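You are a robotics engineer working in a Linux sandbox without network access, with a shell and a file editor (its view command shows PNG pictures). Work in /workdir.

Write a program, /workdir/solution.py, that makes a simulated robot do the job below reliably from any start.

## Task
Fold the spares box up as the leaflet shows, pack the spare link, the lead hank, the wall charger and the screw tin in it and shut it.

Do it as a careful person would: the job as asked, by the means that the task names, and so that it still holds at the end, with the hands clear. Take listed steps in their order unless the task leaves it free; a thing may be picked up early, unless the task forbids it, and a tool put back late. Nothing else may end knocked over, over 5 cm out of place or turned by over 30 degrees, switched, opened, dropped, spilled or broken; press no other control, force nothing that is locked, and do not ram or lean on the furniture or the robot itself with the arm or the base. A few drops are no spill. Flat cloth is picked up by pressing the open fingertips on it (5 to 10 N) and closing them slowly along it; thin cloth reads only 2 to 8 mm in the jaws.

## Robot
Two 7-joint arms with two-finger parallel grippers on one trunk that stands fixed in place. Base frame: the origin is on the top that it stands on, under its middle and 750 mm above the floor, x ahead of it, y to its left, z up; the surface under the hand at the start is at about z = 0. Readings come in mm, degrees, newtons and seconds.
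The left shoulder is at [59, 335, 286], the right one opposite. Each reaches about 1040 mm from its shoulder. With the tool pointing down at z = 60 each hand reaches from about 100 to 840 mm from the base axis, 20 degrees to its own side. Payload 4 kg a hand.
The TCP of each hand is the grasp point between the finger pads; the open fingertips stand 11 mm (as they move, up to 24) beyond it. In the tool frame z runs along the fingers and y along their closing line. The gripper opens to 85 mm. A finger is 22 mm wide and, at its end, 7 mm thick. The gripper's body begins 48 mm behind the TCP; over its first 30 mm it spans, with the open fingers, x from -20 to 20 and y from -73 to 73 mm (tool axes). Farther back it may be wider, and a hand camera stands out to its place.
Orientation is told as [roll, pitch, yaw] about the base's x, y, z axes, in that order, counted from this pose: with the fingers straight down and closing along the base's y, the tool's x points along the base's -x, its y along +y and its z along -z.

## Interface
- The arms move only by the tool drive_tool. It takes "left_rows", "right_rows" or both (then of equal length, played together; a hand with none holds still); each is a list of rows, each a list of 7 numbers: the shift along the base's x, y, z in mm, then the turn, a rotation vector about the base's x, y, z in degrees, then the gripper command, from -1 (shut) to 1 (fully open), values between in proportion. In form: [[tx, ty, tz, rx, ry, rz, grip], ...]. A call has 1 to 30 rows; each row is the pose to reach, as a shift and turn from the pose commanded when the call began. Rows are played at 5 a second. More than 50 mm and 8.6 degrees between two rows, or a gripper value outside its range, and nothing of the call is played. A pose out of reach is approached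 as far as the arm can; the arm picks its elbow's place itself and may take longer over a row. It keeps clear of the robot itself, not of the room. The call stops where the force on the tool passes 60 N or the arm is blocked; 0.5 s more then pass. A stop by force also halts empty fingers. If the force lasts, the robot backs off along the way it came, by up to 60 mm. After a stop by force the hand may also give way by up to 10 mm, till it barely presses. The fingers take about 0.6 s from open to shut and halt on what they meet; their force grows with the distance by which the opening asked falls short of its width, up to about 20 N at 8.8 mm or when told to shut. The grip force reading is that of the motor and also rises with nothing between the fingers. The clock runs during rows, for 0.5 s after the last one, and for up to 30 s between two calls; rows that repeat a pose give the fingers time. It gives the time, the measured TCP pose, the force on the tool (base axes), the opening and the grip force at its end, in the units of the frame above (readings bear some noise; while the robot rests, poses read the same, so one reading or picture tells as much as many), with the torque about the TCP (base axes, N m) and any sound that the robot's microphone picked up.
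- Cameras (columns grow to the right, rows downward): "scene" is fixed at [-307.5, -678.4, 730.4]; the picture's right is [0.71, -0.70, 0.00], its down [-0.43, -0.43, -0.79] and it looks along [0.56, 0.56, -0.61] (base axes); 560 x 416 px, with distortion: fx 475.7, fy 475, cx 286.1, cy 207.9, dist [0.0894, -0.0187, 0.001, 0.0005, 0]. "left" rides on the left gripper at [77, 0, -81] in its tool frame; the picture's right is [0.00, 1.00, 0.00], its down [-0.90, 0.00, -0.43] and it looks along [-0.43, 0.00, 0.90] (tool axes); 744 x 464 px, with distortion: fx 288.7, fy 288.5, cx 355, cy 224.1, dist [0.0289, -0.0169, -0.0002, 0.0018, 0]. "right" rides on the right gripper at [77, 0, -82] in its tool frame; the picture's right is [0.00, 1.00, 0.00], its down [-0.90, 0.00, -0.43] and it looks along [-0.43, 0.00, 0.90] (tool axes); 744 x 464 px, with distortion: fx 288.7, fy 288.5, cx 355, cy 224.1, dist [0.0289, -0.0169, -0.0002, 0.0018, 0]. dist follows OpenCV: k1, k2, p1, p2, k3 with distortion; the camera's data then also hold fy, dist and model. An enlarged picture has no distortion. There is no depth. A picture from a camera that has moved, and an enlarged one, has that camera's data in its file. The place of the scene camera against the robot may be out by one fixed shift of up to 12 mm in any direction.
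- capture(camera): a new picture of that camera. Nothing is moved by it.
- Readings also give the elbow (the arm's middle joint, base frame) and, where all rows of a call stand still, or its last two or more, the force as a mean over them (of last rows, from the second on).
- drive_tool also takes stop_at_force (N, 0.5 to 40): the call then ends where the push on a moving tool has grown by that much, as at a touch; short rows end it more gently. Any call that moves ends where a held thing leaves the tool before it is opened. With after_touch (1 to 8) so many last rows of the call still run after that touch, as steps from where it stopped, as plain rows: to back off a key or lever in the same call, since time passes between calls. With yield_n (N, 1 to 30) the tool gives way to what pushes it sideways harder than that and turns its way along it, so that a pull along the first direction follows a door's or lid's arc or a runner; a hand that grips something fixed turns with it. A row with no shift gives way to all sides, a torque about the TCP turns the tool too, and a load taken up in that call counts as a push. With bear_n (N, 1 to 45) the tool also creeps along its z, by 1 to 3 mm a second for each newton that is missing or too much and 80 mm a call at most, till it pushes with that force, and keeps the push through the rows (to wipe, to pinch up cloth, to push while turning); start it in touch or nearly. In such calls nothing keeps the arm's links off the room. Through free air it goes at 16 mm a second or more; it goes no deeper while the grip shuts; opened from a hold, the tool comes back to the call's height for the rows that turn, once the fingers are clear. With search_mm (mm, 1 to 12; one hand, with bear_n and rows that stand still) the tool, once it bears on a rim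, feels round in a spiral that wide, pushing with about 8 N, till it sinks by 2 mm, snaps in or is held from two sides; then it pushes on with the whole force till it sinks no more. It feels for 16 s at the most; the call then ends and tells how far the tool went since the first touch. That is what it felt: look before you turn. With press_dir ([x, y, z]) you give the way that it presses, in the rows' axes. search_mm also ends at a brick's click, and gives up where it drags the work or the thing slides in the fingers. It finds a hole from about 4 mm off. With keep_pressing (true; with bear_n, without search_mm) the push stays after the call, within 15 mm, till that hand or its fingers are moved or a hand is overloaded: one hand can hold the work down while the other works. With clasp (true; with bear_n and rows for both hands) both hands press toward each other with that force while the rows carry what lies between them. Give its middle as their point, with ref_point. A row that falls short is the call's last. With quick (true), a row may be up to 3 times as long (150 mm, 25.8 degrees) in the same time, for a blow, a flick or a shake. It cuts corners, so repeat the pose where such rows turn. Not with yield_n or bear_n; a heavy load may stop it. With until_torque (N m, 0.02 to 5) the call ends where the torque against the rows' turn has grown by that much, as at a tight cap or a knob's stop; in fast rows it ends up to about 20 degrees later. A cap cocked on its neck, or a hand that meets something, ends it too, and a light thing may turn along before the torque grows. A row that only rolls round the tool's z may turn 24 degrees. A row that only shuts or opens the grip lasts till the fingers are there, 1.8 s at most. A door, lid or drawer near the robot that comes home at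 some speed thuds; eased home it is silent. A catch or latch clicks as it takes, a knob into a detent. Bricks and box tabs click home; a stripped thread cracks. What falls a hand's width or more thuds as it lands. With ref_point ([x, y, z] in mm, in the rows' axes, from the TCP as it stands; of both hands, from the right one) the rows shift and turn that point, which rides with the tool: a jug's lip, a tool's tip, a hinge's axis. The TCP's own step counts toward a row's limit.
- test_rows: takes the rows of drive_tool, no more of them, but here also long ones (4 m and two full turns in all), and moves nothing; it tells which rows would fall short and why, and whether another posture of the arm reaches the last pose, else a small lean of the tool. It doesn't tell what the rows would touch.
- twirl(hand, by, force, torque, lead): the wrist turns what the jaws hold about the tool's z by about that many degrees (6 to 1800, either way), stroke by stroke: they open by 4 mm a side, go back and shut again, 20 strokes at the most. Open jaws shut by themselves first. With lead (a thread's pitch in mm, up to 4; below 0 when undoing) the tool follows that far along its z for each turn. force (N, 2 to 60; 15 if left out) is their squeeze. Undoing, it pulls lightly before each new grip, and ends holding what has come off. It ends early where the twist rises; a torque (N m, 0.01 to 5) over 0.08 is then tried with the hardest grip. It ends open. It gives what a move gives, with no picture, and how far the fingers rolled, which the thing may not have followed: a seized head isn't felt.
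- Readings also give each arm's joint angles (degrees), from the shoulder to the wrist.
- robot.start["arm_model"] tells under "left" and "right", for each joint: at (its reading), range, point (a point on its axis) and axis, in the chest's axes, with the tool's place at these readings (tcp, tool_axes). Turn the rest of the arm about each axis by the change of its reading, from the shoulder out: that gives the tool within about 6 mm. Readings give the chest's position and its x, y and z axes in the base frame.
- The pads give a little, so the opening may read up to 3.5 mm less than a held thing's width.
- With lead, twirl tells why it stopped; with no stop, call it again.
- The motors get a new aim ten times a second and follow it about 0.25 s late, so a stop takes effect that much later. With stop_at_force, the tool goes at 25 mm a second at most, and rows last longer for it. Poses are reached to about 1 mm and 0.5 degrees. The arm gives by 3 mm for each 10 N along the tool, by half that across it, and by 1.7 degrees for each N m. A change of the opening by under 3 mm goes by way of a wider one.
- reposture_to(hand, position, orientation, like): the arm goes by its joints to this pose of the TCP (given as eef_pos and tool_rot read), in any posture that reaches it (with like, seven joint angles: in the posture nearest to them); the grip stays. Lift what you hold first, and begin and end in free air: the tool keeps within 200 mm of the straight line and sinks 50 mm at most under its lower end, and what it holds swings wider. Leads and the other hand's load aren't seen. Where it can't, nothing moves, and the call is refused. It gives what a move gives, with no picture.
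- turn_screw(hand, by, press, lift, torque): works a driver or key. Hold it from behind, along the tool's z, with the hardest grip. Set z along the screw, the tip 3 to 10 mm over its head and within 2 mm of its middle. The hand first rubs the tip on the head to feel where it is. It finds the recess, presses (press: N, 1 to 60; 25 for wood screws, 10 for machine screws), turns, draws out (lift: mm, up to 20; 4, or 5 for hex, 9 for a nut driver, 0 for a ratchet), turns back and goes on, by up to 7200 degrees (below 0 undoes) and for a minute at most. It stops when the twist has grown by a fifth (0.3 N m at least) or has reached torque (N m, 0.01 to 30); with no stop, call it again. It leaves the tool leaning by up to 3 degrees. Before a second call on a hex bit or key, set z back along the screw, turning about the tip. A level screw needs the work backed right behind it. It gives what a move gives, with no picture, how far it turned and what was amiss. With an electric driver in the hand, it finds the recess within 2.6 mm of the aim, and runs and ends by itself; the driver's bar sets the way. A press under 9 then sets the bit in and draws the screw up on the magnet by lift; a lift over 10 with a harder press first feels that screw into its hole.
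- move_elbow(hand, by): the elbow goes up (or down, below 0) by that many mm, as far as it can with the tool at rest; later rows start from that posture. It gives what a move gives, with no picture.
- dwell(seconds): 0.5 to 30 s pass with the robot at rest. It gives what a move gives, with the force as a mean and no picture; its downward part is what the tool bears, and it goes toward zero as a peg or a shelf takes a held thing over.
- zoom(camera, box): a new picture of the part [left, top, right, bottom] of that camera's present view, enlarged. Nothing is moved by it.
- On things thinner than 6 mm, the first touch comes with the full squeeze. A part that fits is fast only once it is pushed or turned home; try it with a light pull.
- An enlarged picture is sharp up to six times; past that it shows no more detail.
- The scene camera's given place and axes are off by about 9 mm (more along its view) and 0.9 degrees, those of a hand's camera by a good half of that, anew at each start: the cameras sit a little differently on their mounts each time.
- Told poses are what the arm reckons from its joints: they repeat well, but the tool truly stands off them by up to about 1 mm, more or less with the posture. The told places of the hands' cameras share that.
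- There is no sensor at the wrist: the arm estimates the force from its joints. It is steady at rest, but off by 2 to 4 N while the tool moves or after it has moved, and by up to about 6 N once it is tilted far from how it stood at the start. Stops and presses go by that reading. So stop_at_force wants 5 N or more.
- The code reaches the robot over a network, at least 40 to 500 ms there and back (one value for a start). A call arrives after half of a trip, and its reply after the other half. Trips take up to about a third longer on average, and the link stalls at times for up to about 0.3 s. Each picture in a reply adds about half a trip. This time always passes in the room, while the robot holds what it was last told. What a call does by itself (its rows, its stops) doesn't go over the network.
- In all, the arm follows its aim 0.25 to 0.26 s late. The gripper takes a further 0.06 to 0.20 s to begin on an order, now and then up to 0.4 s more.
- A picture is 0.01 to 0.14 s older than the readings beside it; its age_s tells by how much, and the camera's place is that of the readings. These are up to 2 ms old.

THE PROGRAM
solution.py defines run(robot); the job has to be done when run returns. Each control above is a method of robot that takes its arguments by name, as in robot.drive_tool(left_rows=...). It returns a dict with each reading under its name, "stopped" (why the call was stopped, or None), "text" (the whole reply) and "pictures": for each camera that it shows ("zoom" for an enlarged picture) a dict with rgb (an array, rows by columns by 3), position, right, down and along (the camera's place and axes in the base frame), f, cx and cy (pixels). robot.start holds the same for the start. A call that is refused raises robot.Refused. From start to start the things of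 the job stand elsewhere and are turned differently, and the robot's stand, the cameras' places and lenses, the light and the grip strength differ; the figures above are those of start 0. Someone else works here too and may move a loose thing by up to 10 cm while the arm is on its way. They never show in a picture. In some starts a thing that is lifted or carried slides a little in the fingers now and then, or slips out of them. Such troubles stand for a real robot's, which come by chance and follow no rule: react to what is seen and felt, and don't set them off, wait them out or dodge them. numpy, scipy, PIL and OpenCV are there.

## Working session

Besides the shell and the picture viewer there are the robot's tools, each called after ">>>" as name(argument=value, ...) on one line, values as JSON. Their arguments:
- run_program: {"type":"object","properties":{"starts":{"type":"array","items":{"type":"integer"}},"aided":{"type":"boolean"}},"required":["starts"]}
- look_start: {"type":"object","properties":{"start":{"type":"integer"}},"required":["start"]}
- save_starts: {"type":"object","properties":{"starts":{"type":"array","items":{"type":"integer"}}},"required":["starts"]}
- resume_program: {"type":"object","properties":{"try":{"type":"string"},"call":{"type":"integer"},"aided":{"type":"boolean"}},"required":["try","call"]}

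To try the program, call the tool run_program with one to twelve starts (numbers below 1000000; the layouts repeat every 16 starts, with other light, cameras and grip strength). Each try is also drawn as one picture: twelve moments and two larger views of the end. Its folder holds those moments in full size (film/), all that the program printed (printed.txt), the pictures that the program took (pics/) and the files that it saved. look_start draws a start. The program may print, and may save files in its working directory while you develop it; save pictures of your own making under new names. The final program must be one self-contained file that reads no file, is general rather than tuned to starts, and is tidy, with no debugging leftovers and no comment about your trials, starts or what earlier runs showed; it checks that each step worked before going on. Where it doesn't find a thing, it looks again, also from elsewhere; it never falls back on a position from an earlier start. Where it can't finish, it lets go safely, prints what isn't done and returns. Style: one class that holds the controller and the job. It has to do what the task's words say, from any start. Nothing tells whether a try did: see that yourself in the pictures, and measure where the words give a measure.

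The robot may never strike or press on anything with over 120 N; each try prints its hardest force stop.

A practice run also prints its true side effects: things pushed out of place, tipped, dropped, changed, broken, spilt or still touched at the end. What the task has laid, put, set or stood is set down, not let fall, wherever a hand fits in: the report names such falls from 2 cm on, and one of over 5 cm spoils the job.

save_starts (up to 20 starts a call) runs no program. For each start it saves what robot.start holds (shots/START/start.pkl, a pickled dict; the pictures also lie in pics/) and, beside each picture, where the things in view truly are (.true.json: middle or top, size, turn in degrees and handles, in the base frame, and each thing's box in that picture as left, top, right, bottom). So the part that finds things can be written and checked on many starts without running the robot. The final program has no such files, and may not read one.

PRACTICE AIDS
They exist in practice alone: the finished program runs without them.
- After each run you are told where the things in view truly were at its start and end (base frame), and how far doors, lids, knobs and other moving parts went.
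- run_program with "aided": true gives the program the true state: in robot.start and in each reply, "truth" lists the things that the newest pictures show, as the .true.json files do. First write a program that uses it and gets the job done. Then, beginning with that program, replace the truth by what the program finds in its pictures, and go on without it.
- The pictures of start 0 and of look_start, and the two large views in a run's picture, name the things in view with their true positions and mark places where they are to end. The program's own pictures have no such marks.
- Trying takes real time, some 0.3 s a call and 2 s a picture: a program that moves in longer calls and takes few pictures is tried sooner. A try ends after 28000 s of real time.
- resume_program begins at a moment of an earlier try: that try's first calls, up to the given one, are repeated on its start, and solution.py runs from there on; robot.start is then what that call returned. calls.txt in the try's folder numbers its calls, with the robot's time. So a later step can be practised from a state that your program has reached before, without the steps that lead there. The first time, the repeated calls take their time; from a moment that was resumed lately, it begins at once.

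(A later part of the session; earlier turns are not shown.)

View /workdir/dev/ends.png

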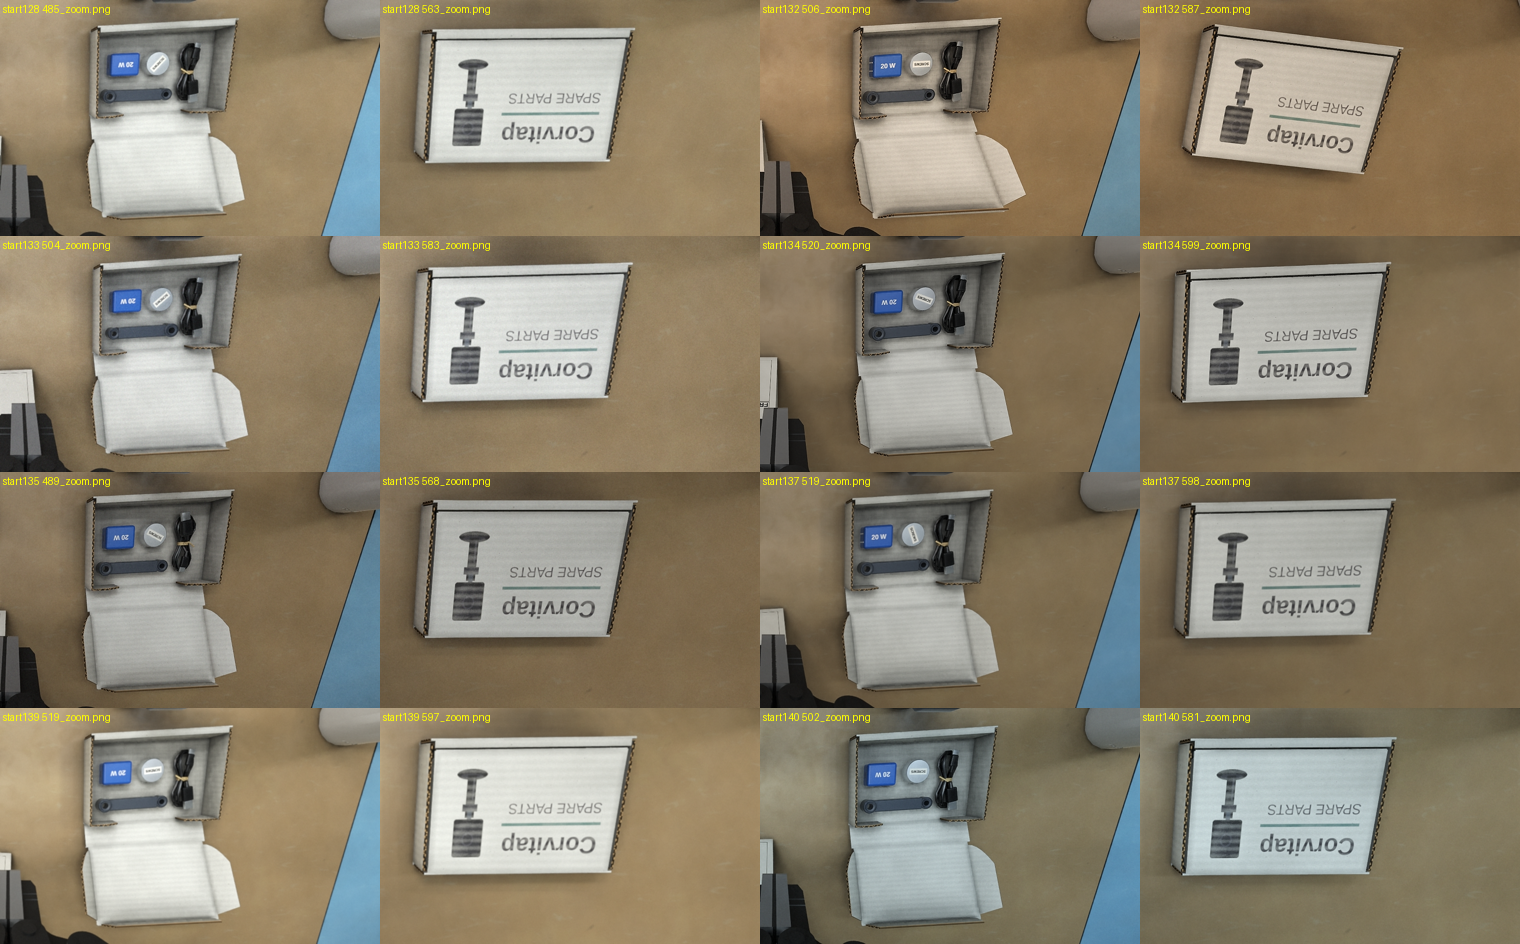

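View /workdir/runs/094_start132/film.png

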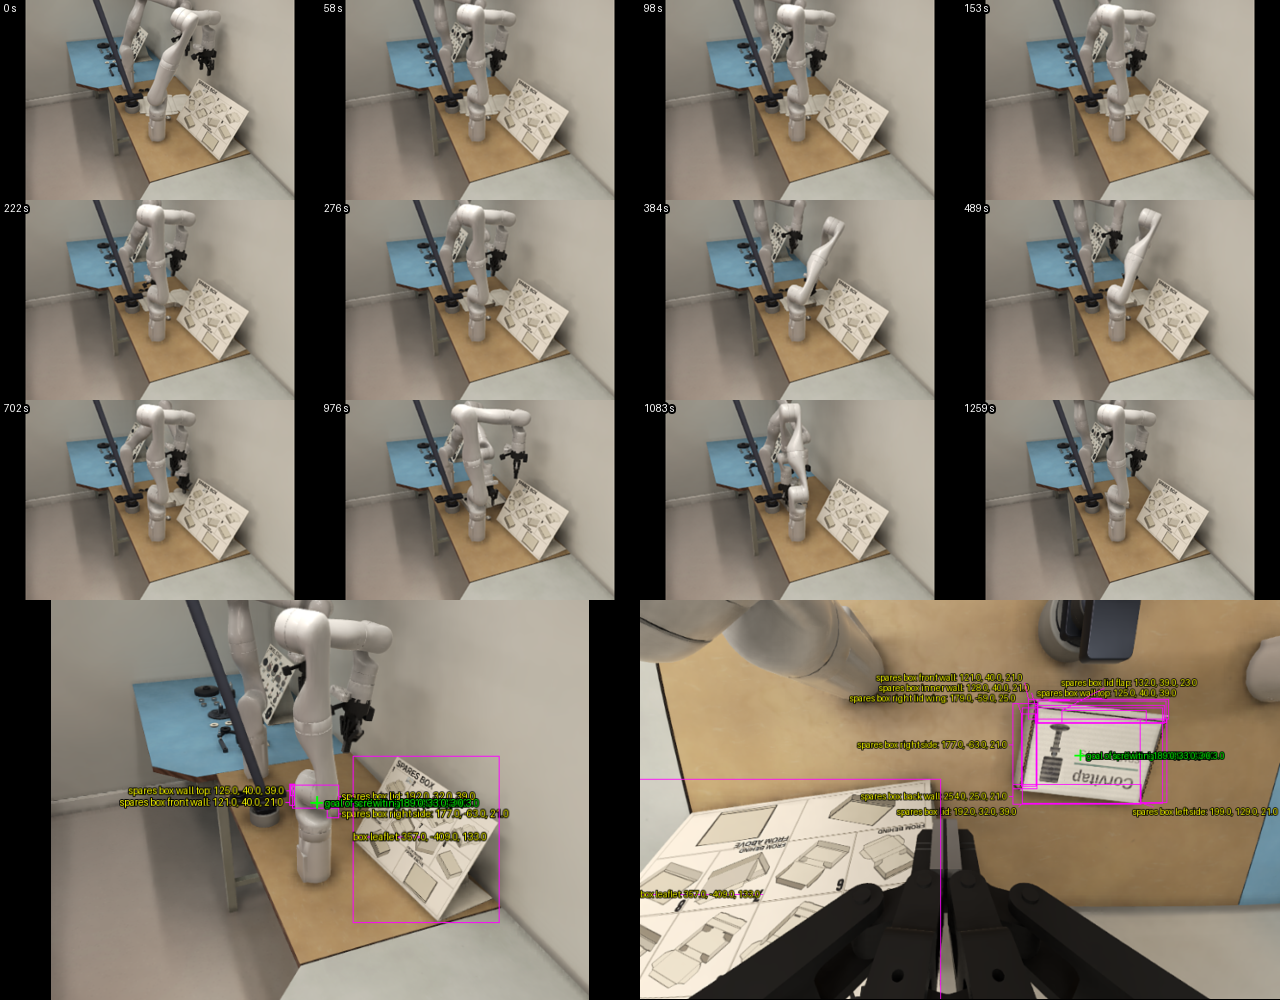

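```bash
cd /workdir; sed -n 1,420p solution.py
```

```text
"""Fold the spares box from its flat blank, pack it and shut it.

Lengths are in mm, angles in degrees. The box frame has its origin under the middle of the
floor, u toward the lid and v to the left of that; a box pose is (x, y, direction of u).
A hand pose is (x, y, z, yaw, lean_x, lean_y, opening), where the lean tells how far the wrist
tilts toward x and y.
"""
import contextlib
import itertools
from collections import namedtuple

import cv2
import numpy as np
from scipy.spatial.transform import Rotation

HANDS = SIDES = ('left', 'right')
SIGN = {'left': 1, 'right': -1}
OTHER = {'left': 'right', 'right': 'left'}
TOOL_DOWN = np.diag([-1.0, 1.0, -1.0])
SHOULDER = np.array([60.0, 330.0, 286.0])   # the left one; the right arm mirrors the left in all
UPPER_ARM, FOREARM = 421.0, 314.5
WRIST_BACK = 309.5          # from the TCP to the middle of the wrist
JOINT_LIMITS = np.array([175, 126, 175, 180, 175, 117, 175])
REACH = (244, 715)          # how near to its shoulder and how far from it the wrist can be
YAW_RANGE = (12, 343)       # of the left hand, counted from the way that its arm points
STIFFNESS = 3.0             # N for each mm that the hand is kept from going down
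FINGER = 22                 # its width
TRAVEL_Z = 140
HOME = (210, 190, 330, 0, 12, 0, 0)     # where the left hand waits and looks at the box; the right one mirrors it
PARKS = (HOME, (300, 300, 350, 30, 0, 0, 0), (300, 400, 400, 55, 0, 0, 0))   # farther out of the other's way
LOOKOUTS = (HOME, (190, 170, 330, 0, 26, 0, 0), (230, 130, 310, 180, 0, 0, 0))

# The blank: where its creases lie and how wide its panels are.
CARD = 3.0
END = 66.6                  # floor middle to the front and back creases
SIDE = 96.45                # floor middle to the side creases
EAR = 63.2                  # floor middle to the ear creases
WALL = 38.0
LID = 123.0
WING, WING_WIDTH = 92.0, 28.0
FLAP_WIDTH = 29.6
FRONT_WIDTH = 79.7          # front wall, wall top and inner wall together
RIM = 41.0                  # height of the finished walls

# The things to pack, in their order: size, and pose in the box.
THINGS = {
    'spare link': ((109, 19, 16), (35, -25, 90)),
    'lead hank': ((92, 33, 22), (1.5, 53, 0)),
    'wall charger': ((44, 34, 22), (-13, -52, 90)),
    'screw tin': ((35, 35, 18), (-13, 2, 90)),
}
# How they look from above. The outline: where its parts lie along the thing, their size and corner radius,
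# where spots of another colour lie, and the heights at which it shows toward the camera and away from it.
# The colour: the mix of red, green and blue in which the ground outshines the thing, the slope of a faint
# edge, and the ranges of its blue over red and of its green over the table's. Last, the least score.
Look = namedtuple('Look', 'parts size radius spots heights against faint blue light least')
LOOKS = {
    'spare link': Look((0,), (109, 18), 9, (-45, 45), (1, 16), (2.5, 0, -1.5), 0.04, (0.85, 1, 1.5, 1.8), (0.3, 0.55, 1.2, 1.5), 0.45),
    'lead hank': Look((-21, 21), (38, 27), 13, (0,), (6, 15), (1, 0, 0), 0.04, (0.5, 0.7, 1.3, 1.6), (0, 0.1, 0.55, 0.85), 0.4),
    'wall charger': Look((0,), (44, 34), 4, (), (2, 21), (1, 0, -0.7), 0.03, (1.3, 1.7, 8, 9), (0.2, 0.4, 1.6, 2), 0.62),
    'screw tin': Look((0,), (35, 35), 17.5, (), (18, 18), (0, 0, -1), 0.02, (0.8, 0.95, 1.25, 1.45), (0.8, 1.1, 8, 9), 0.72),
}
FAINT = 0.7                 # the share of that score which will do for a thing that is partly hidden
TABLE = ((150, 0), (380, 620))      # the part of the table's plane that is mapped: middle and half size
WORK_AREA = ((180, 0), (330, 430))  # and the part in which things are sought
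BLANK_AREA = ((190, 0), (150, 260))     # the part between the arms, which shows little but table and card
TABLE_COLOUR = np.array([1.146, 1.0, 0.803])
CARD_CONTRAST = 1.44        # how many times the card's blue over red exceeds the table's
CARRY_Z = 48                # the underside of a carried thing just clears the walls

# A piece of two-handed work, in the box frame: ways to do it (each a cost and a list of strokes),
# poses in which the other hand may hold the box down, and the crease angles that it should leave.
# Some works add: balls that the moving card sweeps through (None if the holder may touch the card),
# poses in which the holder then presses the tabs home, more strokes for each hand that both make
# together, or how many of the last strokes are made after the holder has let go.
Work = namedtuple('Work', 'ways holds outcome swept presses together alone', defaults=((), None, {}, 0))


class Trouble(Exception):
    """A step could not be done as meant."""


class Slipped(Trouble):
    """What the hand carried has left it."""


def sin(a):
    return np.sin(np.radians(a))


def cos(a):
    return np.cos(np.radians(a))


def wrap(a, period=360):
    return (a + period / 2) % period - period / 2


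def turn(vector):
    """Matrix of a rotation vector, or matrices of many."""
    return Rotation.from_rotvec(np.radians(vector)).as_matrix()


def spin(points, a):
    """Plane points turned about the origin."""
    return np.asarray(points, float) @ np.array([[cos(a), sin(a)], [-sin(a), cos(a)]])


def to_base(points, frame):
    """Points (plane or spatial) of a frame (x, y, angle) in the base frame."""
    points = np.array(points, float)
    points[..., :2] = spin(points[..., :2], frame[2]) + frame[:2]
    return points


def from_base(points, frame):
    return spin(np.asarray(points, float)[..., :2] - frame[:2], -frame[2])


def tool_axes(poses):
    poses = np.asarray(poses, float)
    zero = np.zeros(poses.shape[:-1])
    lean = turn(np.stack([-poses[..., 5], poses[..., 4], zero], -1))
    return lean @ turn(np.stack([zero, zero, poses[..., 3]], -1)) @ TOOL_DOWN


def yaw_and_lean(axes):
    up = -axes[:, 2]
    lean = np.degrees(np.arccos(np.clip(up[2], -1, 1))) * up[:2] / max(np.linalg.norm(up[:2]), 1e-9)
    level = turn([lean[1], -lean[0], 0]) @ axes @ TOOL_DOWN
    return np.array([np.degrees(np.arctan2(level[1, 0], level[0, 0])), *lean])


def tip_length(opening):
    """How far the fingertips stand beyond the TCP."""
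    return np.sqrt(57.5 ** 2 - (opening / 2 - 5.6) ** 2) - 33.1


def tip_pose(tip, yaw, lean=(0, 0), opening=0, pad=(0, 0)):
    """The pose with the middle of the fingertips at tip, or the pad that lies toward pad."""
    pose = np.array([0, 0, 0, yaw, *lean, opening], float)
    axes = tool_axes(pose)
    offset = np.sign(axes[:2, 1] @ pad) * opening / 2
    pose[:3] = np.asarray(tip) - axes @ [0, offset, tip_length(opening)]
    return pose


def holds_at(spots, yaws=range(0, 360, 45), leans=(0, -8, 8, -16, 16)):
    """Poses with the shut fingertips on any of the spots."""
    return np.array([tip_pose(spot, yaw, lean) for spot in spots for yaw in yaws
                     for lean in itertools.product(leans, (0, -8, 8, -16, 16))])


def placed(hand, poses, frame):
    """Poses of a frame in the base frame, their yaw wound into the hand's range."""
    poses = to_base(poses, frame)
    poses[..., 4:6] = spin(poses[..., 4:6], frame[2])
    middle = SIGN[hand] * (np.mean(YAW_RANGE) - 55)
    poses[..., 3] = middle + wrap(poses[..., 3] + frame[2] - middle)
    return poses


def changed(pose, **values):
    pose = np.array(pose, float)
    for name, value in values.items():
        pose[('x', 'y', 'z', 'yaw', 'lean_x', 'lean_y', 'opening').index(name)] = value
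    return pose


def in_steps(start, poses, step=35.0):
    """Rows along the poses, none too long or too sharply turned."""
    rows = []
    for pose in np.asarray(poses, float):
        change = pose - start
        count = int(max(np.linalg.norm(change[:3]) / step, np.linalg.norm(change[3:6]) / 7.5) - 1e-6) + 1
        rows += [np.append(start[:6] + change[:6] * k / count, pose[6]) for k in range(1, count + 1)]
        start = pose
    return np.array(rows)


def hand_balls(poses, axes=None):
    """Balls (x, y, z, radius) that enclose the hand, its camera and the wrist at each pose."""
    poses = np.atleast_2d(np.asarray(poses, float))
    axes = tool_axes(poses) if axes is None else axes
    opening = poses[:, 6]
    share, tip = opening / 85, tip_length(opening)
    balls = [(0, 0, -105, 40), (0, 0, -145, 46), (0, 0, -190, 47), (0, 0, -235, 47), (0, 0, -280, 48),
             (0, 0, -320, 52), (-40, 0, -85, 22), (-40, 0, -108, 22), (80, 0, -93, 24), (52, 0, -108, 12)]
    for side in (1, -1):
        balls += [(0, side * (opening / 2 + 4), tip - 11, 11), (0, side * (opening / 2 + 4), tip - 30, 12),
                  (0, side * 15, -65, 25), (55, side * 25, -160, 28),
                  (0, side * (20 + 42 * share), -22 - 18 * share, 15),
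                  (0, side * (36 + 26 * share), -42 - 19 * share, 15),
                  (0, side * (52 + 10 * share), -62 - 20 * share, 15)]
    balls = np.stack([np.stack(np.broadcast_arrays(*ball, opening)[:4], -1) for ball in balls], 1)
    balls[..., :3] = poses[:, None, :3] + np.einsum('nij,nkj->nki', axes, balls[..., :3])
    return balls


def gaps(balls, others):
    """For each set of balls, its least distance from any of the others."""
    others = others.reshape(-1, 4)
    flat = balls.reshape(-1, 4)
    square = (flat[:, :3] ** 2).sum(1)[:, None] + (others[:, :3] ** 2).sum(1) - 2 * flat[:, :3] @ others[:, :3].T
    apart = (np.sqrt(np.maximum(square, 0)) - others[:, 3]).min(1) - flat[:, 3]
    return apart.reshape(balls.shape[:-1]).min(-1)


def wrists(poses):
    return poses[..., :3] - WRIST_BACK * tool_axes(poses)[..., 2]


def arm_line(hand, poses):
    """From the shoulder to the wrist, for the right arm mirrored."""
    return wrists(poses) * [1, SIGN[hand], 1] - SHOULDER


def posture(hand, pose):
    """Joint angles for a pose that keep the elbow up, a little outward, and no joint near its end."""
    line = arm_line(hand, pose)
    span = np.linalg.norm(line)
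    bend = np.degrees(np.arccos(np.clip((span ** 2 - UPPER_ARM ** 2 - FOREARM ** 2) / (2 * UPPER_ARM * FOREARM), -1, 1)))
    slope = np.degrees(np.arccos(line[2] / span) - np.arctan2(FOREARM * sin(bend), UPPER_ARM + FOREARM * cos(bend)))
    heading = np.degrees(np.arctan2(line[1], line[0]))
    tool = tool_axes(pose * [1, 1, 1, SIGN[hand], 1, SIGN[hand], 1]) @ turn([0, 0, 180])
    options = []
    for swivel in np.array([4, 10, 16, 22, 30, 40]) * np.clip(slope / 25 - 0.3, 0, 1):
        upper = turn(-swivel * line / span) @ turn([0, 0, heading]) @ turn([0, slope, 0])
        shoulder = Rotation.from_matrix(upper).as_euler('ZYZ', degrees=True) * [-1, 1, 1] if swivel else (-heading, slope, 0)
        wrist = Rotation.from_matrix((upper @ turn([0, bend, 0])).T @ tool).as_euler('ZYZ', degrees=True)
        for wrist in (wrist, wrap(wrist * [1, -1, 1] + [180, 0, 180])):
            joints = np.array([*shoulder, bend, *wrist])
            margin = min((JOINT_LIMITS - np.abs(joints)).min(), 30)
            options.append((margin - 0.5 * abs(swivel - 16) - 0.15 * abs(joints[4]), joints))
    return max(options, key=lambda option: option[0])[1]


def swing_balls(hand, start, goal, joints):
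    """Balls that enclose hand and forearm while the joints go from one pose's angles to another's."""
    joints = np.linspace(*joints, 24)
    mirror = np.array([1, SIGN[hand], 1])
    upper = Rotation.from_euler('ZYZ', joints[:, :3] * [-1, 1, 1], degrees=True)
    fore = upper * Rotation.from_euler('Y', joints[:, 3:4], degrees=True)
    axes = (fore * Rotation.from_euler('ZYZ', joints[:, 4:] + [0, 0, 180], degrees=True)).as_matrix() * np.outer(mirror, mirror)
    elbow = (SHOULDER + upper.apply([0, 0, UPPER_ARM])) * mirror
    wrist = elbow + fore.apply([0, 0, FOREARM]) * mirror
    poses = np.linspace(start, goal, len(joints))
    tcp = wrist + WRIST_BACK * axes[:, :, 2]
    error = np.linspace(start[:3] - tcp[0], goal[:3] - tcp[-1], len(joints))     # the links are a little offset
    poses[:, :3] = tcp + error
    forearm = np.linspace(elbow, wrist + error, 7, axis=1)
    return np.concatenate([hand_balls(poses, axes), np.insert(forearm, 3, 46, axis=2)], axis=1)


def from_pole(hand, pose):
    """How far the upper arm and the forearm stay from the stand's pole."""
    heading, slope = posture(hand, pose)[:2]
    shoulder = SHOULDER * [1, SIGN[hand], 1]
    elbow = shoulder + UPPER_ARM * np.array([sin(slope) * cos(heading), -SIGN[hand] * sin(slope) * sin(heading), cos(slope)])
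    return from_stand(np.vstack([np.linspace(shoulder, elbow, 12)[6:], np.linspace(elbow, wrists(pose), 12)])).min() - 46


def from_stand(points):
    """How far points lie from the robot's stand: its foot, bracket and leaning pole, and the arms' bases."""
    x, y, z = np.moveaxis(points[..., :3], -1, 0)
    return np.min([np.hypot(np.maximum(np.hypot(x, y) - 40, 0), np.maximum(z - 90, 0)),
                   np.linalg.norm(np.maximum([np.abs(x + 10) - 78, np.abs(y) - 18, np.abs(z - 96) - 6], 0), axis=0),
                   np.hypot(x + np.maximum(z - 105, 0) / 6, y) - 20,
                   np.hypot(np.hypot(x - SHOULDER[0], np.abs(y) - SHOULDER[1]), np.maximum(z - 300, 0)) - 52], axis=0)


def outside(points, frame, size):
    """How far plane points lie outside a rectangle about a frame's origin (below 0 inside)."""
    over = np.abs(from_base(points, frame)) - np.asarray(size[:2]) / 2
    return np.linalg.norm(np.maximum(over, 0), axis=-1) + np.minimum(over.max(-1), 0)


def along_outline(corners, step):
    """Points along a closed outline."""
    corners = np.asarray(corners, float)
    return np.vstack([np.linspace(a, b, int(np.linalg.norm(b - a) / step) + 1, endpoint=False)
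                      for a, b in zip(corners, np.roll(corners, -1, 0))])


def mirrored(half):
    return [*half, *[(u, -v) for u, v in half[::-1]]]


def thing_balls(name, pose, bottom=0):
    length, width, height = THINGS[name][0]
    along = np.linspace(-1, 1, 2 + length // 25) * (length - width) / 2
    return np.array([(*to_base([u, 0], pose), bottom + height / 2, width / 2 + 2) for u in along])


# Each crease: the crease that carries it, a point on it and the way from it to its panel, and
# that panel's outline; all as on the flat blank. The floor is carried by nothing.
FLOOR = mirrored([(-END, 97), (END, 97)])
CREASES = {
    'front wall': (None, (-END, 0), (-1, 0), mirrored([(-105.5, 97.3), (-END, 97.3)])),
    'wall top': ('front wall', (-104.5, 0), (-1, 0), mirrored([(-111.1, 93.8), (-104.5, 93.8)])),
    'inner wall': ('wall top', (-111.1, 0), (-1, 0), mirrored([(-147.2, 91.3), (-111.1, 93.8)])),
    'back wall': (None, (END, 0), (1, 0), mirrored([(END, 97.3), (105.5, 97.3)])),
    'lid': ('back wall', (104.5, 0), (1, 0), mirrored([(104.5, 92.7), (227.8, 92.7)])),
    'lid flap': ('lid', (227.5, 0), (1, 0), mirrored([(227.5, 87), (257, 75.8)])),
}
for _name, _side in (('left', 1), ('right', -1)):
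    for _part, _parent, _point, _out, _outline in (
            ('side', None, (0, SIDE), (0, 1), [(-EAR, SIDE), (-EAR, 134.7), (EAR, 134.7), (EAR, SIDE)]),
            ('front ear', _name + ' side', (-EAR, 0), (-1, 0), [(-EAR, 99), (-112.6, 99), (-112.6, 122.5), (-93, 132.8), (-EAR, 132.8)]),
            ('back ear', _name + ' side', (EAR, 0), (1, 0), [(EAR, 99), (109, 99), (109, 122.5), (89.3, 132.8), (EAR, 132.8)]),
            ('lid wing', 'lid', (0, WING), (0, 1), [(109.7, WING), (113, 101), (125.5, 113.3), (143.5, 122), (209.7, 122), (220.3, WING)])):
        CREASES[f'{_name} {_part}'] = (_parent, *[np.multiply(p, (1, _side)) for p in (_point, _out, _outline)])
OUTLINES = [np.array(outline, float) for outline in (FLOOR, *[crease[3] for crease in CREASES.values()])]

# The angles of the finished tray's creases, and of those that shut it.
TRAY = {name: 89.5 for name in CREASES if 'lid' not in name and name != 'back wall'}
SHUT = {'back wall': 90, 'lid': 90, 'left lid wing': 86, 'right lid wing': 86}

# Creases that are sought together, and the angles at which they are tried.
BENDS = [(('front wall', 'wall top', 'inner wall'),
          [(a, *roll) for a in range(0, 101, 5) for roll in ((0, 0), (5, 40), (5, 80), (85, 0), (45, 85), (85, 92))]),
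         (('back wall', 'lid'), list(itertools.product(range(0, 94, 3), range(0, 91, 9)))),
         *[([name], [[a] for a in range(-60 * ('ear' in name), 171, 5)])
           for name in CREASES if name.split()[-1] in ('side', 'ear', 'wing', 'flap')]]

LEAFLET = (193.0, 420.0, 268.0)     # it stands like a tent: width, length of its ridge, height


def ear_name(side, end):
    return f"{'left' if side > 0 else 'right'} {'back' if end > 0 else 'front'} ear"


def from_leaflet(points, leaflet):
    """How far points lie from the standing leaflet."""
    width, length, height = LEAFLET
    across, along = np.moveaxis(np.abs(from_base(points, leaflet)), -1, 0)
    slope = ((across - width / 2) * height + points[..., 2] * width / 2) / np.hypot(height, width / 2)
    over = np.stack([np.maximum(slope, points[..., 2] - height), along - length / 2], -1)
    return np.linalg.norm(np.maximum(over, 0), axis=-1) + np.minimum(over.max(-1), 0)


def panel_frames(angles, box=(0, 0, 0)):
    """Axes and origin that take each panel from the flat blank to where these crease angles put it."""
    frames = {None: (turn([0, 0, box[2]]), np.array([*box[:2], 0.0]))}
    bends = turn([np.multiply((out[1], -out[0], 0), angles[name]) for name, (_, _, out, _) in CREASES.items()])
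    for bend, (name, (parent, point, _, _)) in zip(bends, CREASES.items()):
        axes, origin = frames[parent]
        point = np.array([*point, CARD / 2])
        frames[name] = axes @ bend, origin + axes @ (point - bend @ point)
    return [np.array(part) for part in zip(*frames.values())]


def panels(angles):
    """The panels' outlines in the box frame."""
    return [np.insert(outline, 2, CARD / 2, axis=1) @ axes.T + origin for outline, axes, origin in zip(OUTLINES, *panel_frames(angles))]


def carried_by(crease):
    """The numbers of the panels that move when a crease is bent."""
    return [1 + list(CREASES).index(crease), *[k for name in CREASES if CREASES[name][0] == crease for k in carried_by(name)]]


def card_surfaces():
    """For each panel the planes round it (normal, offset, 1 unless it is a cut edge), and marks
    along the rims of its faces (panel, point, direction)."""
    planes, marks = [], []
    for k, (name, outline) in enumerate(zip([None, *CREASES], OUTLINES)):
        creases = [CREASES[other][1:3] for other in CREASES if name in (other, CREASES[other][0])]
        sides = [(0, 0, -1, 0, 1), (0, 0, 1, CARD, 1)]
        for a, b in zip(outline, np.roll(outline, -1, 0)):
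            length = np.linalg.norm(b - a)
            normal = spin(b - a, 90) / length
            normal *= np.sign(normal @ (a - outline.mean(0)))
            sides.append((*normal, 0, normal @ a, any(np.abs(([a, b] - np.array(point)) @ out).max() < 1.5 for point, out in creases)))
            marks += [(k, *point, z, *(b - a) / length, 0) for z in (0, CARD) for point in np.linspace(a, b, 2 * int(length / 6) + 1)[1::2]]
        planes.append((sides * 2)[:8])
    return np.array(planes, float), np.array(marks)


PLANES, MARKS = card_surfaces()


# A picture without distortion, its camera's place and axes (right, down, along), and maps of how
# much each pixel looks like white card and like the brown table.
View = namedtuple('View', 'hand rgb position axes f centre white brown')


def colour_balance(hand, picture):
    """The gains and the power of the colours that give the table and the blank on it their own."""
    view = make_view(hand, picture, (1 / TABLE_COLOUR, 1))
    pixels = from_above(view, cv2.blur(view.rgb, (3, 3)), cells(*BLANK_AREA, 3), 0).reshape(-1, 3) + 1
    pixels = pixels[(pixels[:, 0] > np.median(pixels[:, 0]) / 2) & (pixels[:, 2] < 1.3 * pixels[:, 0])]
    pale = np.uint8(190 * pixels[:, 2] / pixels[:, 0])
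    is_card = pale > cv2.threshold(pale, 0, 1, cv2.THRESH_OTSU)[0]
    table, card = np.median(pixels[~is_card], axis=0), np.median(pixels[is_card], axis=0)
    contrast = card[2] / card[0] * table[0] / table[2]
    return table[1] / table, np.clip(np.log(CARD_CONTRAST) / np.log(contrast), 0.7, 1.4)


def make_view(hand, picture, balance):
    rgb, f, centre = picture['rgb'], picture['f'], np.array([picture['cx'], picture['cy']])
    if picture.get('dist') is not None:
        lens, plain = (np.array([[f, 0, centre[0]], [0, fy, centre[1]], [0, 0, 1]]) for fy in (picture['fy'], f))
        rgb = cv2.undistort(rgb, lens, np.array(picture['dist']), None, plain)
    gains, power = balance
    green = rgb[..., 1:2] + 1.0
    rgb = np.float32(green * TABLE_COLOUR * ((rgb + 1.0) * gains / green) ** power - 1)
    red, _, blue = cv2.split(cv2.GaussianBlur(rgb, (0, 0), 0.6))
    pale = (blue + 1) / (red + 1)
    lit = np.clip((red - 35) / 30, 0, 1)
    white = lit * np.interp(pale, (0.72, 0.97, 1.1, 1.25), (0, 1, 1, 0)).astype(np.float32)
    brown = lit * np.interp(pale, (0.74, 0.81), (1, 0)).astype(np.float32)
    axes = np.array([picture[name] for name in ('right', 'down', 'along')])
    return View(hand, rgb, np.array(picture['position']), axes, f, centre, white, brown)


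def remounted(view, error):
    """The view with its camera shifted and turned, along and about its own axes."""
    return view._replace(position=view.position + error[:3] @ view.axes, axes=turn(error[3:]) @ view.axes)
```

```bash
cd /workdir; sed -n 421,860p solution.py
```

```text
def project(view, points):
    ahead = (points - view.position) @ view.axes.T
    return view.centre + view.f * ahead[..., :2] / np.maximum(ahead[..., 2:], 1)


def sample(image, pixels):
    pixels = np.clip(pixels, -9, 9999).astype(np.float32)
    return cv2.remap(image, pixels[..., 0], pixels[..., 1], cv2.INTER_LINEAR)


def shows_card(view, frames, pixels):
    """Which pixels should show a face of the card, and neither a cut edge nor what lies behind."""
    normals = (PLANES[..., :3] @ frames[0].transpose(0, 2, 1)).transpose(1, 0, 2)
    offsets = PLANES[..., 3].T + (normals * (frames[1] - view.position)).sum(-1)
    rays = np.insert(pixels - view.centre, 2, view.f, axis=1) @ view.axes
    slopes = (normals @ rays.T + 1e-9).astype(np.float32)
    depths = offsets[..., None].astype(np.float32) / slopes
    entries = np.where(slopes < 0, depths, 0)
    first = entries.max(0)
    first[first >= np.where(slopes > 0, depths, np.inf).min(0)] = np.inf
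    panel, each = first.argmin(0), np.arange(len(rays))
    return np.isfinite(first[panel, each]) & (PLANES[panel, entries[:, panel, each].argmax(0), 4] > 0)


def mark_points(frames, marks, along=0):
    panel = marks[:, 0].astype(int)
    return np.einsum('nij,nj->ni', frames[0][panel], marks[:, 1:4] + along * marks[:, 4:]) + frames[1][panel]


def match_edges(view, frames, marks, reach):
    """Seek, within reach of each mark where the white should end, the pixel where it does.

    Gives those marks, the directions out of the white, the pixels found and how clear each is (below 0: it is not there)."""
    pixels = project(view, mark_points(frames, marks))
    out = spin(project(view, mark_points(frames, marks, 0.5)) - pixels, 90)
    out /= np.linalg.norm(out, axis=1, keepdims=True) + 1e-9
    keep = np.flatnonzero(((pixels > 3) & (pixels < np.subtract(view.white.shape[::-1], 4))).all(1))
    for step in (0.15, 1.5):
        inner, outer = (shows_card(view, frames, pixels[keep] + side * step * out[keep]) for side in (-1, 1))
        out[keep[outer]] *= -1
        keep = keep[inner != outer]
    if not len(keep):
        return marks[keep], out[keep], pixels[keep], np.zeros(0)
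    marks, pixels, out = marks[keep], pixels[keep], out[keep]
    offsets = np.arange(-reach - 2, reach + 2.1, 0.5)
    white, brown = (sample(image, pixels[:, None] + offsets[:, None] * out[:, None]) for image in (view.white, view.brown))
    falls = np.maximum(white[:, :-1] - white[:, 1:], 0)
    best = ((white[:, :-8] - white[:, 8:]) * (1 - 0.6 * (offsets[4:-4] / reach) ** 2)).argmax(1)
    window = np.take_along_axis(falls, best[:, None] + np.arange(8), 1)
    found = offsets[best] + 0.25 + window @ np.arange(8) / 2 / (window.sum(1) + 1e-6)
    clear = np.clip(3 * (white[:, :-8] - white[:, 8:])[np.arange(len(best)), best] - 0.2, 0, 1) * (1 - 0.6 * np.minimum((found / reach) ** 2, 1))
    inside = offsets < 0
    missing = np.maximum(brown[:, inside].mean(1), 0.4 * white[:, inside].mean(1))
    return marks, out, pixels + found[:, None] * out, clear - (1 - clear) * missing


def card_score(views, box, angles, marks=MARKS, reach=3):
    """The clearness of all edges that the views should show with the box like this."""
    frames = panel_frames(angles, box)
    return np.concatenate([match_edges(view, frames, marks, reach)[3] for view in views])


def fit_card(views, box, angles, reaches, slip=100.0, loose=(), shift=0.0):
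    """Fit the box to the edges in the views: its pose as far as it may slip, the angles of its loose
    creases, and the errors of the cameras' mounts as far as they may shift."""
    spread = np.array([*[slip] * 3, *[3 * (name in loose) for name in CREASES], *([shift] * 3 + [shift / 10] * 3) * len(HANDS)])
    start, free = np.array([*box, *angles.values(), *np.zeros(6 * len(HANDS))]), spread > 0

    def state(steps):
        values = start.copy()
        values[free] += steps * spread[free]
        return values[:3], dict(zip(CREASES, values[3:])), dict(zip(HANDS, values[3 + len(CREASES):].reshape(-1, 6)))

    def scene(steps):
        box, angles, errors = state(steps)
        return panel_frames(angles, box), [remounted(view, errors[view.hand]) if shift else view for view in views]

    def misses(steps):
        frames, seen = scene(steps)
        return np.concatenate([((project(view, mark_points(frames, marks)) - found) * out).sum(1) * (clear > 0.25) * clear
                               for view, (marks, out, found, clear) in zip(seen, matches)])

    steps = np.zeros(free.sum())
    for reach in reaches:
        frames, seen = scene(steps)
        matches = [match_edges(view, frames, MARKS, reach) for view in seen]
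        now = misses(steps)
        slopes = np.column_stack([(misses(steps + nudge) - now) / 1e-4 for nudge in 1e-4 * np.eye(len(steps))])
        change = np.zeros_like(steps)
        for scale in reach * np.array([1, 0.6, 0.4, 0.25, 0.25, 0.2]):      # Gauss-Newton with ever less heed to outliers
            weighted = slopes.T / (1 + ((now + slopes @ change) / scale) ** 2) ** 2 / 4
            change = -np.linalg.solve(weighted @ slopes + np.eye(len(steps)), weighted @ now + steps)
        steps += change
    return state(steps)


def read_box(views, box, angles, hoped, loose):
    """The box's pose, its crease angles and how well they fit, found from a rough pose, the former angles
    and those hoped for. These creases, and any whose panels are not where they should be, are tried at all angles."""
    def refined(box, angles, reaches=(8, 6, 4, 3)):
        box, angles, _ = fit_card(views, box, angles, reaches, loose=loose)
        return card_score(views, box, angles).sum(), box, angles

    guesses = [angles, {**angles, **hoped}][:1 + bool(hoped)]
    best = max((refined(fit_card(views, box, guess, (32, 24, 16, 10))[0], guess) for guess in guesses), key=lambda fit: fit[0])
    for _ in range(3):
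        before = best[0]
        for names, choices in (bend for bend in BENDS if bend[0][0] in loose):
            score, box, angles = best
            clear = card_score(views, box, angles, MARKS[np.isin(MARKS[:, 0], carried_by(names[0]))])
            if names[0] in hoped or (clear < -0.1).sum() > 4 + 0.15 * (clear > 0.4).sum():
                tries = [{**angles, **dict(zip(names, choice))} for choice in choices]
                other = refined(box, max(tries, key=lambda bent: card_score(views, box, bent, MARKS[::3], 5).sum()))
                doubt = 10 + min(5 * abs(other[2]['lid'] - angles['lid']), 80)     # a bent lid looks much like a raised back wall
                best = other if other[0] > score + doubt else best
        if best[0] == before:
            break
    _, box, angles = refined(*best[1:], (4, 3))
    return box, angles, card_score(views, box, angles).mean()


def cells(middle, half, cell):
    """The points of a map from above: rows run along x and columns along y."""
    return np.stack(np.meshgrid(*[m + np.arange(-(h // cell), h // cell + 1.0) * cell for m, h in zip(middle, half)], indexing='ij'), -1)


def from_above(view, image, points, z):
    """An image as it would lie on these points of the plane at height z."""
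    return sample(image, project(view, np.insert(points, 2, z, axis=2)))


def stamp(outlines, angle, cell, margin):
    """A map, laid out like those from above, of how deep each cell lies in the turned outlines (below 0 outside)."""
    half = int((max(np.linalg.norm(outline, axis=1).max() for outline in outlines) + margin) / cell) + 1
    fine = np.zeros((6 * half + 3,) * 2, np.uint8)
    for outline in outlines:
        cv2.fillConvexPoly(fine, np.int32(16 * (spin(outline, angle)[:, ::-1] * 3 / cell + 3 * half + 1)), 1, shift=4)
    inner, outer = (cv2.distanceTransform(image, cv2.DIST_L2, 5)[1::3, 1::3] for image in (fine, 1 - fine))
    return (inner - outer) * cell / 3


def best_place(scores, angles, middle, cell):
    """The pose at which maps of scores, one for each angle, are highest, and that score."""
    scores = np.array(scores)
    k, *at = np.unravel_index(scores.argmax(), scores.shape)
    return np.array([*(middle + (at - np.array(scores.shape[1:]) // 2) * cell), angles[k]]), scores.max()


def slide(image, kernel):
    return cv2.filter2D(image, -1, kernel.astype(np.float32), borderType=cv2.BORDER_CONSTANT)


def seek_box(views, angles, turns):
    """Roughly where on the table the card lies, turned one of these ways."""
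    cell = 4
    card = np.mean([from_above(view, view.white - view.brown, cells(*TABLE, cell), CARD) for view in views], axis=0)
    depths = [stamp([panel[:, :2] for panel in panels(angles)], angle, cell, 16) for angle in turns]
    return best_place([slide(card, np.interp(depth, (-16, -4, 4, 16), (0, -1, 1, 0.1))) for depth in depths], turns, TABLE[0], cell)[0]


def thing_maps(view, name, points):
    """Maps from above of how much the view has the thing's colour, and of edges like those round it.

    An edge that faces the camera lies at the thing's foot, any other at its top."""
    look, cell = LOOKS[name], points[1, 0, 0] - points[0, 0, 0]
    level = np.median(view.rgb[::4, ::4, 1][view.brown[::4, ::4] > 0.9])
    edges = 0
    for z, facing in zip(look.heights, (1, -1)):
        rgb = cv2.GaussianBlur(from_above(view, view.rgb, points, z), (0, 0), max(0.6, 1.2 / cell)) + 1
        slope = np.stack(np.gradient(np.log(rgb + 0.15 * level) @ look.against, cell), -1)
        steep = np.linalg.norm(slope, axis=-1, keepdims=True)
        edges += slope * steep / (steep ** 2 + look.faint ** 2) * (facing * (slope * (view.position[:2] - points)).sum(-1, keepdims=True) > 0)
    colour = np.interp(rgb[..., 2] / rgb[..., 0], look.blue, (0, 1, 1, 0)) * np.interp(rgb[..., 1] / level, look.light, (0, 1, 1, 0))
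    return np.float32([colour, edges[..., 0], edges[..., 1]]) * cv2.erode(np.uint8(rgb.max(2) > 2), np.ones((5, 5)))


def match_thing(views, name, middle, half, cell, angles):
    """The pose at which the views show a thing best, and how well."""
    points, look = cells(middle, half, cell), LOOKS[name]
    maps = [thing_maps(view, name, points) for view in views]
    patch, scores = cells((0, 0), [THINGS[name][0][0] / 2 + 12] * 2, cell), []
    for angle in angles:
        away = np.min([outside(patch, (*spin((u, 0), angle), angle), np.subtract(look.size, 2 * look.radius))
                       for u in look.parts], axis=0) - look.radius
        core, rim = away < -2, np.exp(-(away / max(cell, 1.5)) ** 2)
        spots = sum(np.exp(-(np.linalg.norm(patch - spin((u, 0), angle), axis=-1) / 2.5) ** 2) for u in look.spots)
        kernels = [core / core.sum() - 0.5 * spots / max(np.sum(spots), 1e-6), *np.gradient(away, cell) * rim / rim.sum()]
        found = [np.maximum(colour, 0) * np.maximum(along_x + along_y, 0) for colour, along_x, along_y in
                 ([slide(*pair) for pair in zip(images, kernels)] for images in maps)]
        scores.append(np.linalg.norm(found, axis=0))
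    return best_place(scores, angles, np.array(middle), cell)


def seek_thing(views, name, middle, half):
    """The likeliest pose of a thing within an area, and how clearly it shows there (from 1 on, beyond doubt)."""
    turns = THINGS[name][0][0] != THINGS[name][0][1]
    pose, _ = match_thing(views, name, middle, half, 3, range(0, 180, 8) if turns else [0])
    pose, score = match_thing(views, name, pose[:2], (70, 70), 1, pose[2] + np.arange(-6, 7, 2) if turns else [0])
    return pose, score / LOOKS[name].least


def bare_table(views, box, cell):
    """A map from above of where any of the views sees the table or the flat blank on it."""
    points = cells(*TABLE, cell)
    blank = np.any([outside(from_base(points, box), (*(outline.min(0) + outline.max(0)) / 2, 0), np.ptp(outline, axis=0)) < 4
                    for outline in OUTLINES], axis=0)
    return np.max([blank, *[from_above(view, view.brown, points, 0) for view in views]], axis=0)


def seek_edge(views, box):
    """How far ahead the table ends."""
    cell = 2
    x, y = np.moveaxis(cells(*TABLE, cell), -1, 0)
    share = bare_table(views, box, cell)[:, np.abs(y[0]) < SHOULDER[1]].mean(1)
    return x[np.argmax((share < 0.15) & (x[:, 0] > box[0])), 0]


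def seek_leaflet(views, box, edge):
    """The leaflet's pose, or None. It shows as a long white edge on the table that ends in a corner."""
    cell = 3
    points, patch, table = cells(*TABLE, cell), cells((0, 0), (170, 170), cell), bare_table(views, box, cell)
    white = np.max([from_above(view, view.white, points, 0) for view in views], axis=0) * (1 - table)
    x, y = np.moveaxis(points, -1, 0)
    free = (np.hypot(x - SHOULDER[0], np.abs(y) - SHOULDER[1]) > 160) & (x < edge - 30)     # the arms are white too
    best, top = None, 0.4
    for side, angle in itertools.product((1, -1), range(0, 360, 2)):
        def share(image, inward, along):
            """The mean of a map over a strip that is measured from the corner."""
            strip = outside(patch, (*spin((np.mean(inward), side * np.mean(along)), angle), angle), (np.ptp(inward), np.ptp(along)))
            weights = np.clip(0.5 - strip / cell, 0, 1)
            return slide(image, weights / weights.sum())

        scores = free * share(white, (0, 9), (0, 165)) * share(table, (-9, 0), (0, 165)) * share(table, (0, 9), (-30, 0))
        corner, score = best_place([scores], [angle], TABLE[0], cell)
        pose = np.array([*to_base(np.multiply(LEAFLET[:2], (0.5, side / 2)), corner), angle])
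        if score > top and np.abs(spin(np.diag(LEAFLET[:2]), angle)[:, 0]).sum() / 2 + pose[0] < edge + 30:
            score *= (1 - table)[outside(points, pose, LEAFLET) < 0].sum() * cell ** 2 / np.prod(LEAFLET[:2])
            best, top = (pose, score) if score > top else (best, top)
    return best


class BoxJob:
    """The controller of both arms and the job that it does."""

    def __init__(self, robot):
        self.robot = robot
        self.state = robot.start
        self.aim = {}                   # the pose last commanded to each hand
        for hand in HANDS:
            self.aim[hand] = np.array([0, 0, 0, 0, 0, 0, min(self.state[hand + '_gripper_width'], 85.0)])
            self.aim[hand] = self.measured(hand)
        self.heard = ''
        self.box = None                 # pose of the box
        self.angles = dict.fromkeys(CREASES, 0.0)
        self.things = {}                # pose of each thing that lies on the table
        self.doubtful = []              # those that showed only faintly
        self.leaflet = None
        self.wall_x = self.edge_x = np.inf
        self.loose = set()              # creases that have been bent and are not locked
        self.hoped = {}                 # the angles that the work since the last look should have left
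        self.seen = None                # the state at the last look
        self.balances = {}              # the colour balance of each camera
        self.mounts = self.home_errors = dict.fromkeys(HANDS, np.zeros(6))     # the cameras' errors
        self.packed = []
        self.load = None                # the hand that carries something
        self.shunned = []               # grips that have not worked
        self.height = TRAVEL_Z          # at which the hands pass over the box
        self.berth = 4                  # kept from the stand; it grows when the robot holds a move back

    # ------------------------------------------------------------------ moving the arms

    def measured(self, hand):
        yaw, *lean = yaw_and_lean(Rotation.from_euler('xyz', self.state[hand + '_tool_rot'], degrees=True).as_matrix() @ TOOL_DOWN)
        last = self.aim[hand]
        return np.array([*self.state[hand + '_eef_pos'], last[3] + wrap(yaw - last[3]), *lean, last[6]])

    def rows(self, hand, poses):
        start = self.aim[hand]
        turns = Rotation.from_matrix(tool_axes(poses) @ tool_axes(start).T).as_rotvec(degrees=True)
        return np.column_stack([poses[:, :3] - start[:3], turns, poses[:, 6] / 42.5 - 1]).tolist()

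    def go(self, hand, poses, step=35.0, **options):
        """Lead a hand along the poses. True if a touch that was asked for has ended the move."""
        return self.drive({hand: in_steps(self.aim[hand], poses, step)}, **options)

    def drive(self, paths, carrying=False, **options):
        """Lead one hand along its rows, or both along equally many."""
        moving, count = list(paths), max(map(len, paths.values()))
        paths = {hand: paths.get(hand, np.tile(self.aim[hand], (count, 1))) for hand in HANDS}
        while len(paths['left']):
            try:
                self.state = self.robot.drive_tool(**{hand + '_rows': self.rows(hand, paths[hand][:20]) for hand in moving}, **options)
            except self.robot.Refused as refusal:
                raise Trouble(f'the robot has refused a move ({refusal})') from refusal
            text, stopped = self.state['text'], self.state['stopped']
            self.heard += ' '.join(line for line in text.splitlines() if line.startswith('heard'))
            if not stopped and 'short by' not in text:
                self.aim = {hand: path[:20][-1] for hand, path in paths.items()}
                paths = {hand: path[20:] for hand, path in paths.items()}
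                continue
            moving = HANDS if stopped else moving
            self.aim.update({hand: self.measured(hand) for hand in moving})
            if not stopped:
                self.berth += 3 * ("robot's body" in text)
                raise Trouble('an arm cannot reach its pose')
            if 'held thing left' not in stopped:
                if 'stop_at_force' in options:
                    return True
                raise Trouble(stopped)
            if carrying:
                raise Slipped('the hand has lost what it held')
            row = int(stopped.split('row ')[1].split()[0]) - 1      # only the card has slid off a pad: go on
            for hand, path in paths.items():
                self.aim[hand][6] = path[row, 6]
                paths[hand] = np.vstack([np.linspace(self.aim[hand], path[row], 4)[1:-1], path[row:]])
        return False

    def free_room(self, balls):
        """For each set of balls, its least distance from the robot's stand, the wall or the leaflet."""
        room = np.minimum(from_stand(balls) - self.berth, self.wall_x - balls[..., 0])
        if self.leaflet is not None:
            room = np.minimum(room, from_leaflet(balls, self.leaflet))
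        return (room - balls[..., 3]).min(-1)

    def room(self, hand, poses, balls=None):
        """For each pose, the least room round the hand or before the end of the arm's range."""
        poses = np.atleast_2d(poses)
        line = arm_line(hand, poses)
        yaw = SIGN[hand] * poses[:, 3] - np.degrees(np.arctan2(line[:, 1], line[:, 0]))
        span = np.linalg.norm(line, axis=1)
        more_yaw = np.interp(span, (300, 380), (28, 0))     # a folded arm gains it by swinging its elbow
        return np.min([self.free_room(hand_balls(poses) if balls is None else balls),
                       span - REACH[0], REACH[1] - span, yaw - YAW_RANGE[0], YAW_RANGE[1] + more_yaw - yaw], axis=0)

    def arm_balls(self, hand):
        """Balls that enclose a whole arm as it stands."""
        joints = [SHOULDER * [1, SIGN[hand], 1], np.array(self.state[hand + '_elbow']), wrists(self.aim[hand])]
        links = np.vstack([np.linspace(a, b, 9) for a, b in zip(joints, joints[1:])])
        return np.vstack([hand_balls(self.aim[hand])[0], np.column_stack([links, np.full(len(links), 50)])])

    def card_balls(self, above):
        """Balls along the edges of the card, as far as it stands above a height, in the box frame."""
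        points = np.vstack([along_outline(panel, 12) for panel in panels(self.angles)])
        points = np.vstack([points[points[:, 2] > above], [0, 0, -1000]])
        return np.column_stack([points, np.full(len(points), 6)])

    def box_balls(self, above):
        return to_base(self.card_balls(above), self.box)

    def clearance(self, hand, poses, others):
        """The least room along a route, some more balls counted."""
        path = in_steps(poses[0], poses, 25)
        balls = hand_balls(path)
        return min(self.room(hand, path, balls).min(), gaps(balls, np.vstack(others)).min())

    @staticmethod
    def home(hand, place=HOME):
        return np.array(place, float) * [1, SIGN[hand], 1, SIGN[hand], 1, SIGN[hand], 1]

    def routes(self, hand, start, goal):
        """Routes by the joints between two poses in free air, those with room first."""
        others = np.vstack([self.arm_balls(OTHER[hand]), *([] if self.box is None else [self.box_balls(5)])])

        def least_room(balls):
            return min(self.free_room(balls).min(), gaps(balls, others).min())

        enough = min(least_room(hand_balls([start, goal])), 16) - 3
        stops = [None, *itertools.product((250, 170, 330), SIGN[hand] * np.array([110, 200, 20, -80]))]
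        tight = []
        for stop, rise, sink in itertools.product(stops, (0, 240, 340), (0, 240, 340)):
            up, over = changed(start, z=max(rise, start[2])), changed(goal, z=max(sink, goal[2]))
            poses = [start, up, *([changed(pose, x=stop[0], y=stop[1]) for pose in (up, over)] if stop else []), over, goal]
            poses = [start] + [pose for last, pose in zip(poses, poses[1:]) if np.abs(pose - last)[:6].max() > 1]
            joints = [self.state[hand + '_joint angles']] + [posture(hand, pose) for pose in poses[1:]]
            room = min((least_room(swing_balls(hand, *poses[k:k + 2], joints[k:k + 2])) for k in range(len(poses) - 1)), default=enough)
            if room >= enough:
                yield poses[1:]
            elif room > min(enough, 0) - 5:
                tight.append((room, poses[1:]))
        yield from (poses for _, poses in sorted(tight, key=lambda route: -route[0]))

    def travel(self, hand, goal):
        """Go straight up, across by the joints, so that the elbow keeps its place, and straight down."""
        if np.abs(self.aim[hand] - goal).max() < 2:
            return
        if self.aim[hand][2] < self.height - 1:
            up = changed(self.aim[hand], z=self.height)
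            self.go(hand, [up, changed(up, opening=goal[6])], 45)
        over = changed(goal, z=max(goal[2], self.height))
        for _ in range(4):
            for route in itertools.islice(self.routes(hand, self.aim[hand], over), 6):
                if not route or self.swing(hand, route[0]):
                    break
            else:
                raise Trouble(f'the {hand} hand has no free way')
            if all(self.swing(hand, pose) for pose in route[1:]):
                return np.abs(self.aim[hand] - goal).max() > 0.1 and self.go(hand, [over, goal], 45)
        raise Trouble(f'the {hand} hand has no free way')

    def swing(self, hand, pose):
        """Go to a pose by the joints. False if the robot will not."""
        orientation = Rotation.from_matrix(tool_axes(pose) @ TOOL_DOWN).as_euler('xyz', degrees=True)
        try:
            self.state = self.robot.reposture_to(hand=hand, position=pose[:3].tolist(), orientation=orientation.tolist(),
                                                 like=posture(hand, pose).tolist())
        except self.robot.Refused:
            return False
        self.aim[hand] = changed(pose, opening=self.aim[hand][6])
        if self.state['stopped']:
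            self.aim = {each: self.measured(each) for each in HANDS}
            raise Trouble(self.state['stopped'])
        return True

    def go_home(self, *hands):
        """Take the hands to their waiting places; one that is hemmed in by the other goes second."""
        first, *others = hands or sorted(HANDS, key=lambda hand: self.aim[hand][2])
        try:
            self.travel(first, self.home(first))
        except Trouble:
            self.travel(OTHER[first], self.home(OTHER[first], PARKS[-1]))
            others = first, OTHER[first]
        for hand in others:
            self.travel(hand, self.home(hand))

    def make_way(self, hand, path):
        """Take the other hand out of the way of this one's path."""
        balls = hand_balls([*path, *[changed(pose, z=self.height) for pose in path]])
        places = [self.home(OTHER[hand], place) for place in PARKS]
        self.travel(OTHER[hand], max(places, key=lambda place: min(gaps(hand_balls(place), balls).min(), 40)))

    # ------------------------------------------------------------------ working on the box

    def footprint(self):
        """Points round the card as it now stands, in the box frame."""
        corners = np.vstack([panel[:, :2] for panel in panels(self.angles)])
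        return along_outline(cv2.convexHull(corners.astype(np.float32))[:, 0], 12)

    def box_room(self, footprint, box):
        points = to_base(footprint, box)
```

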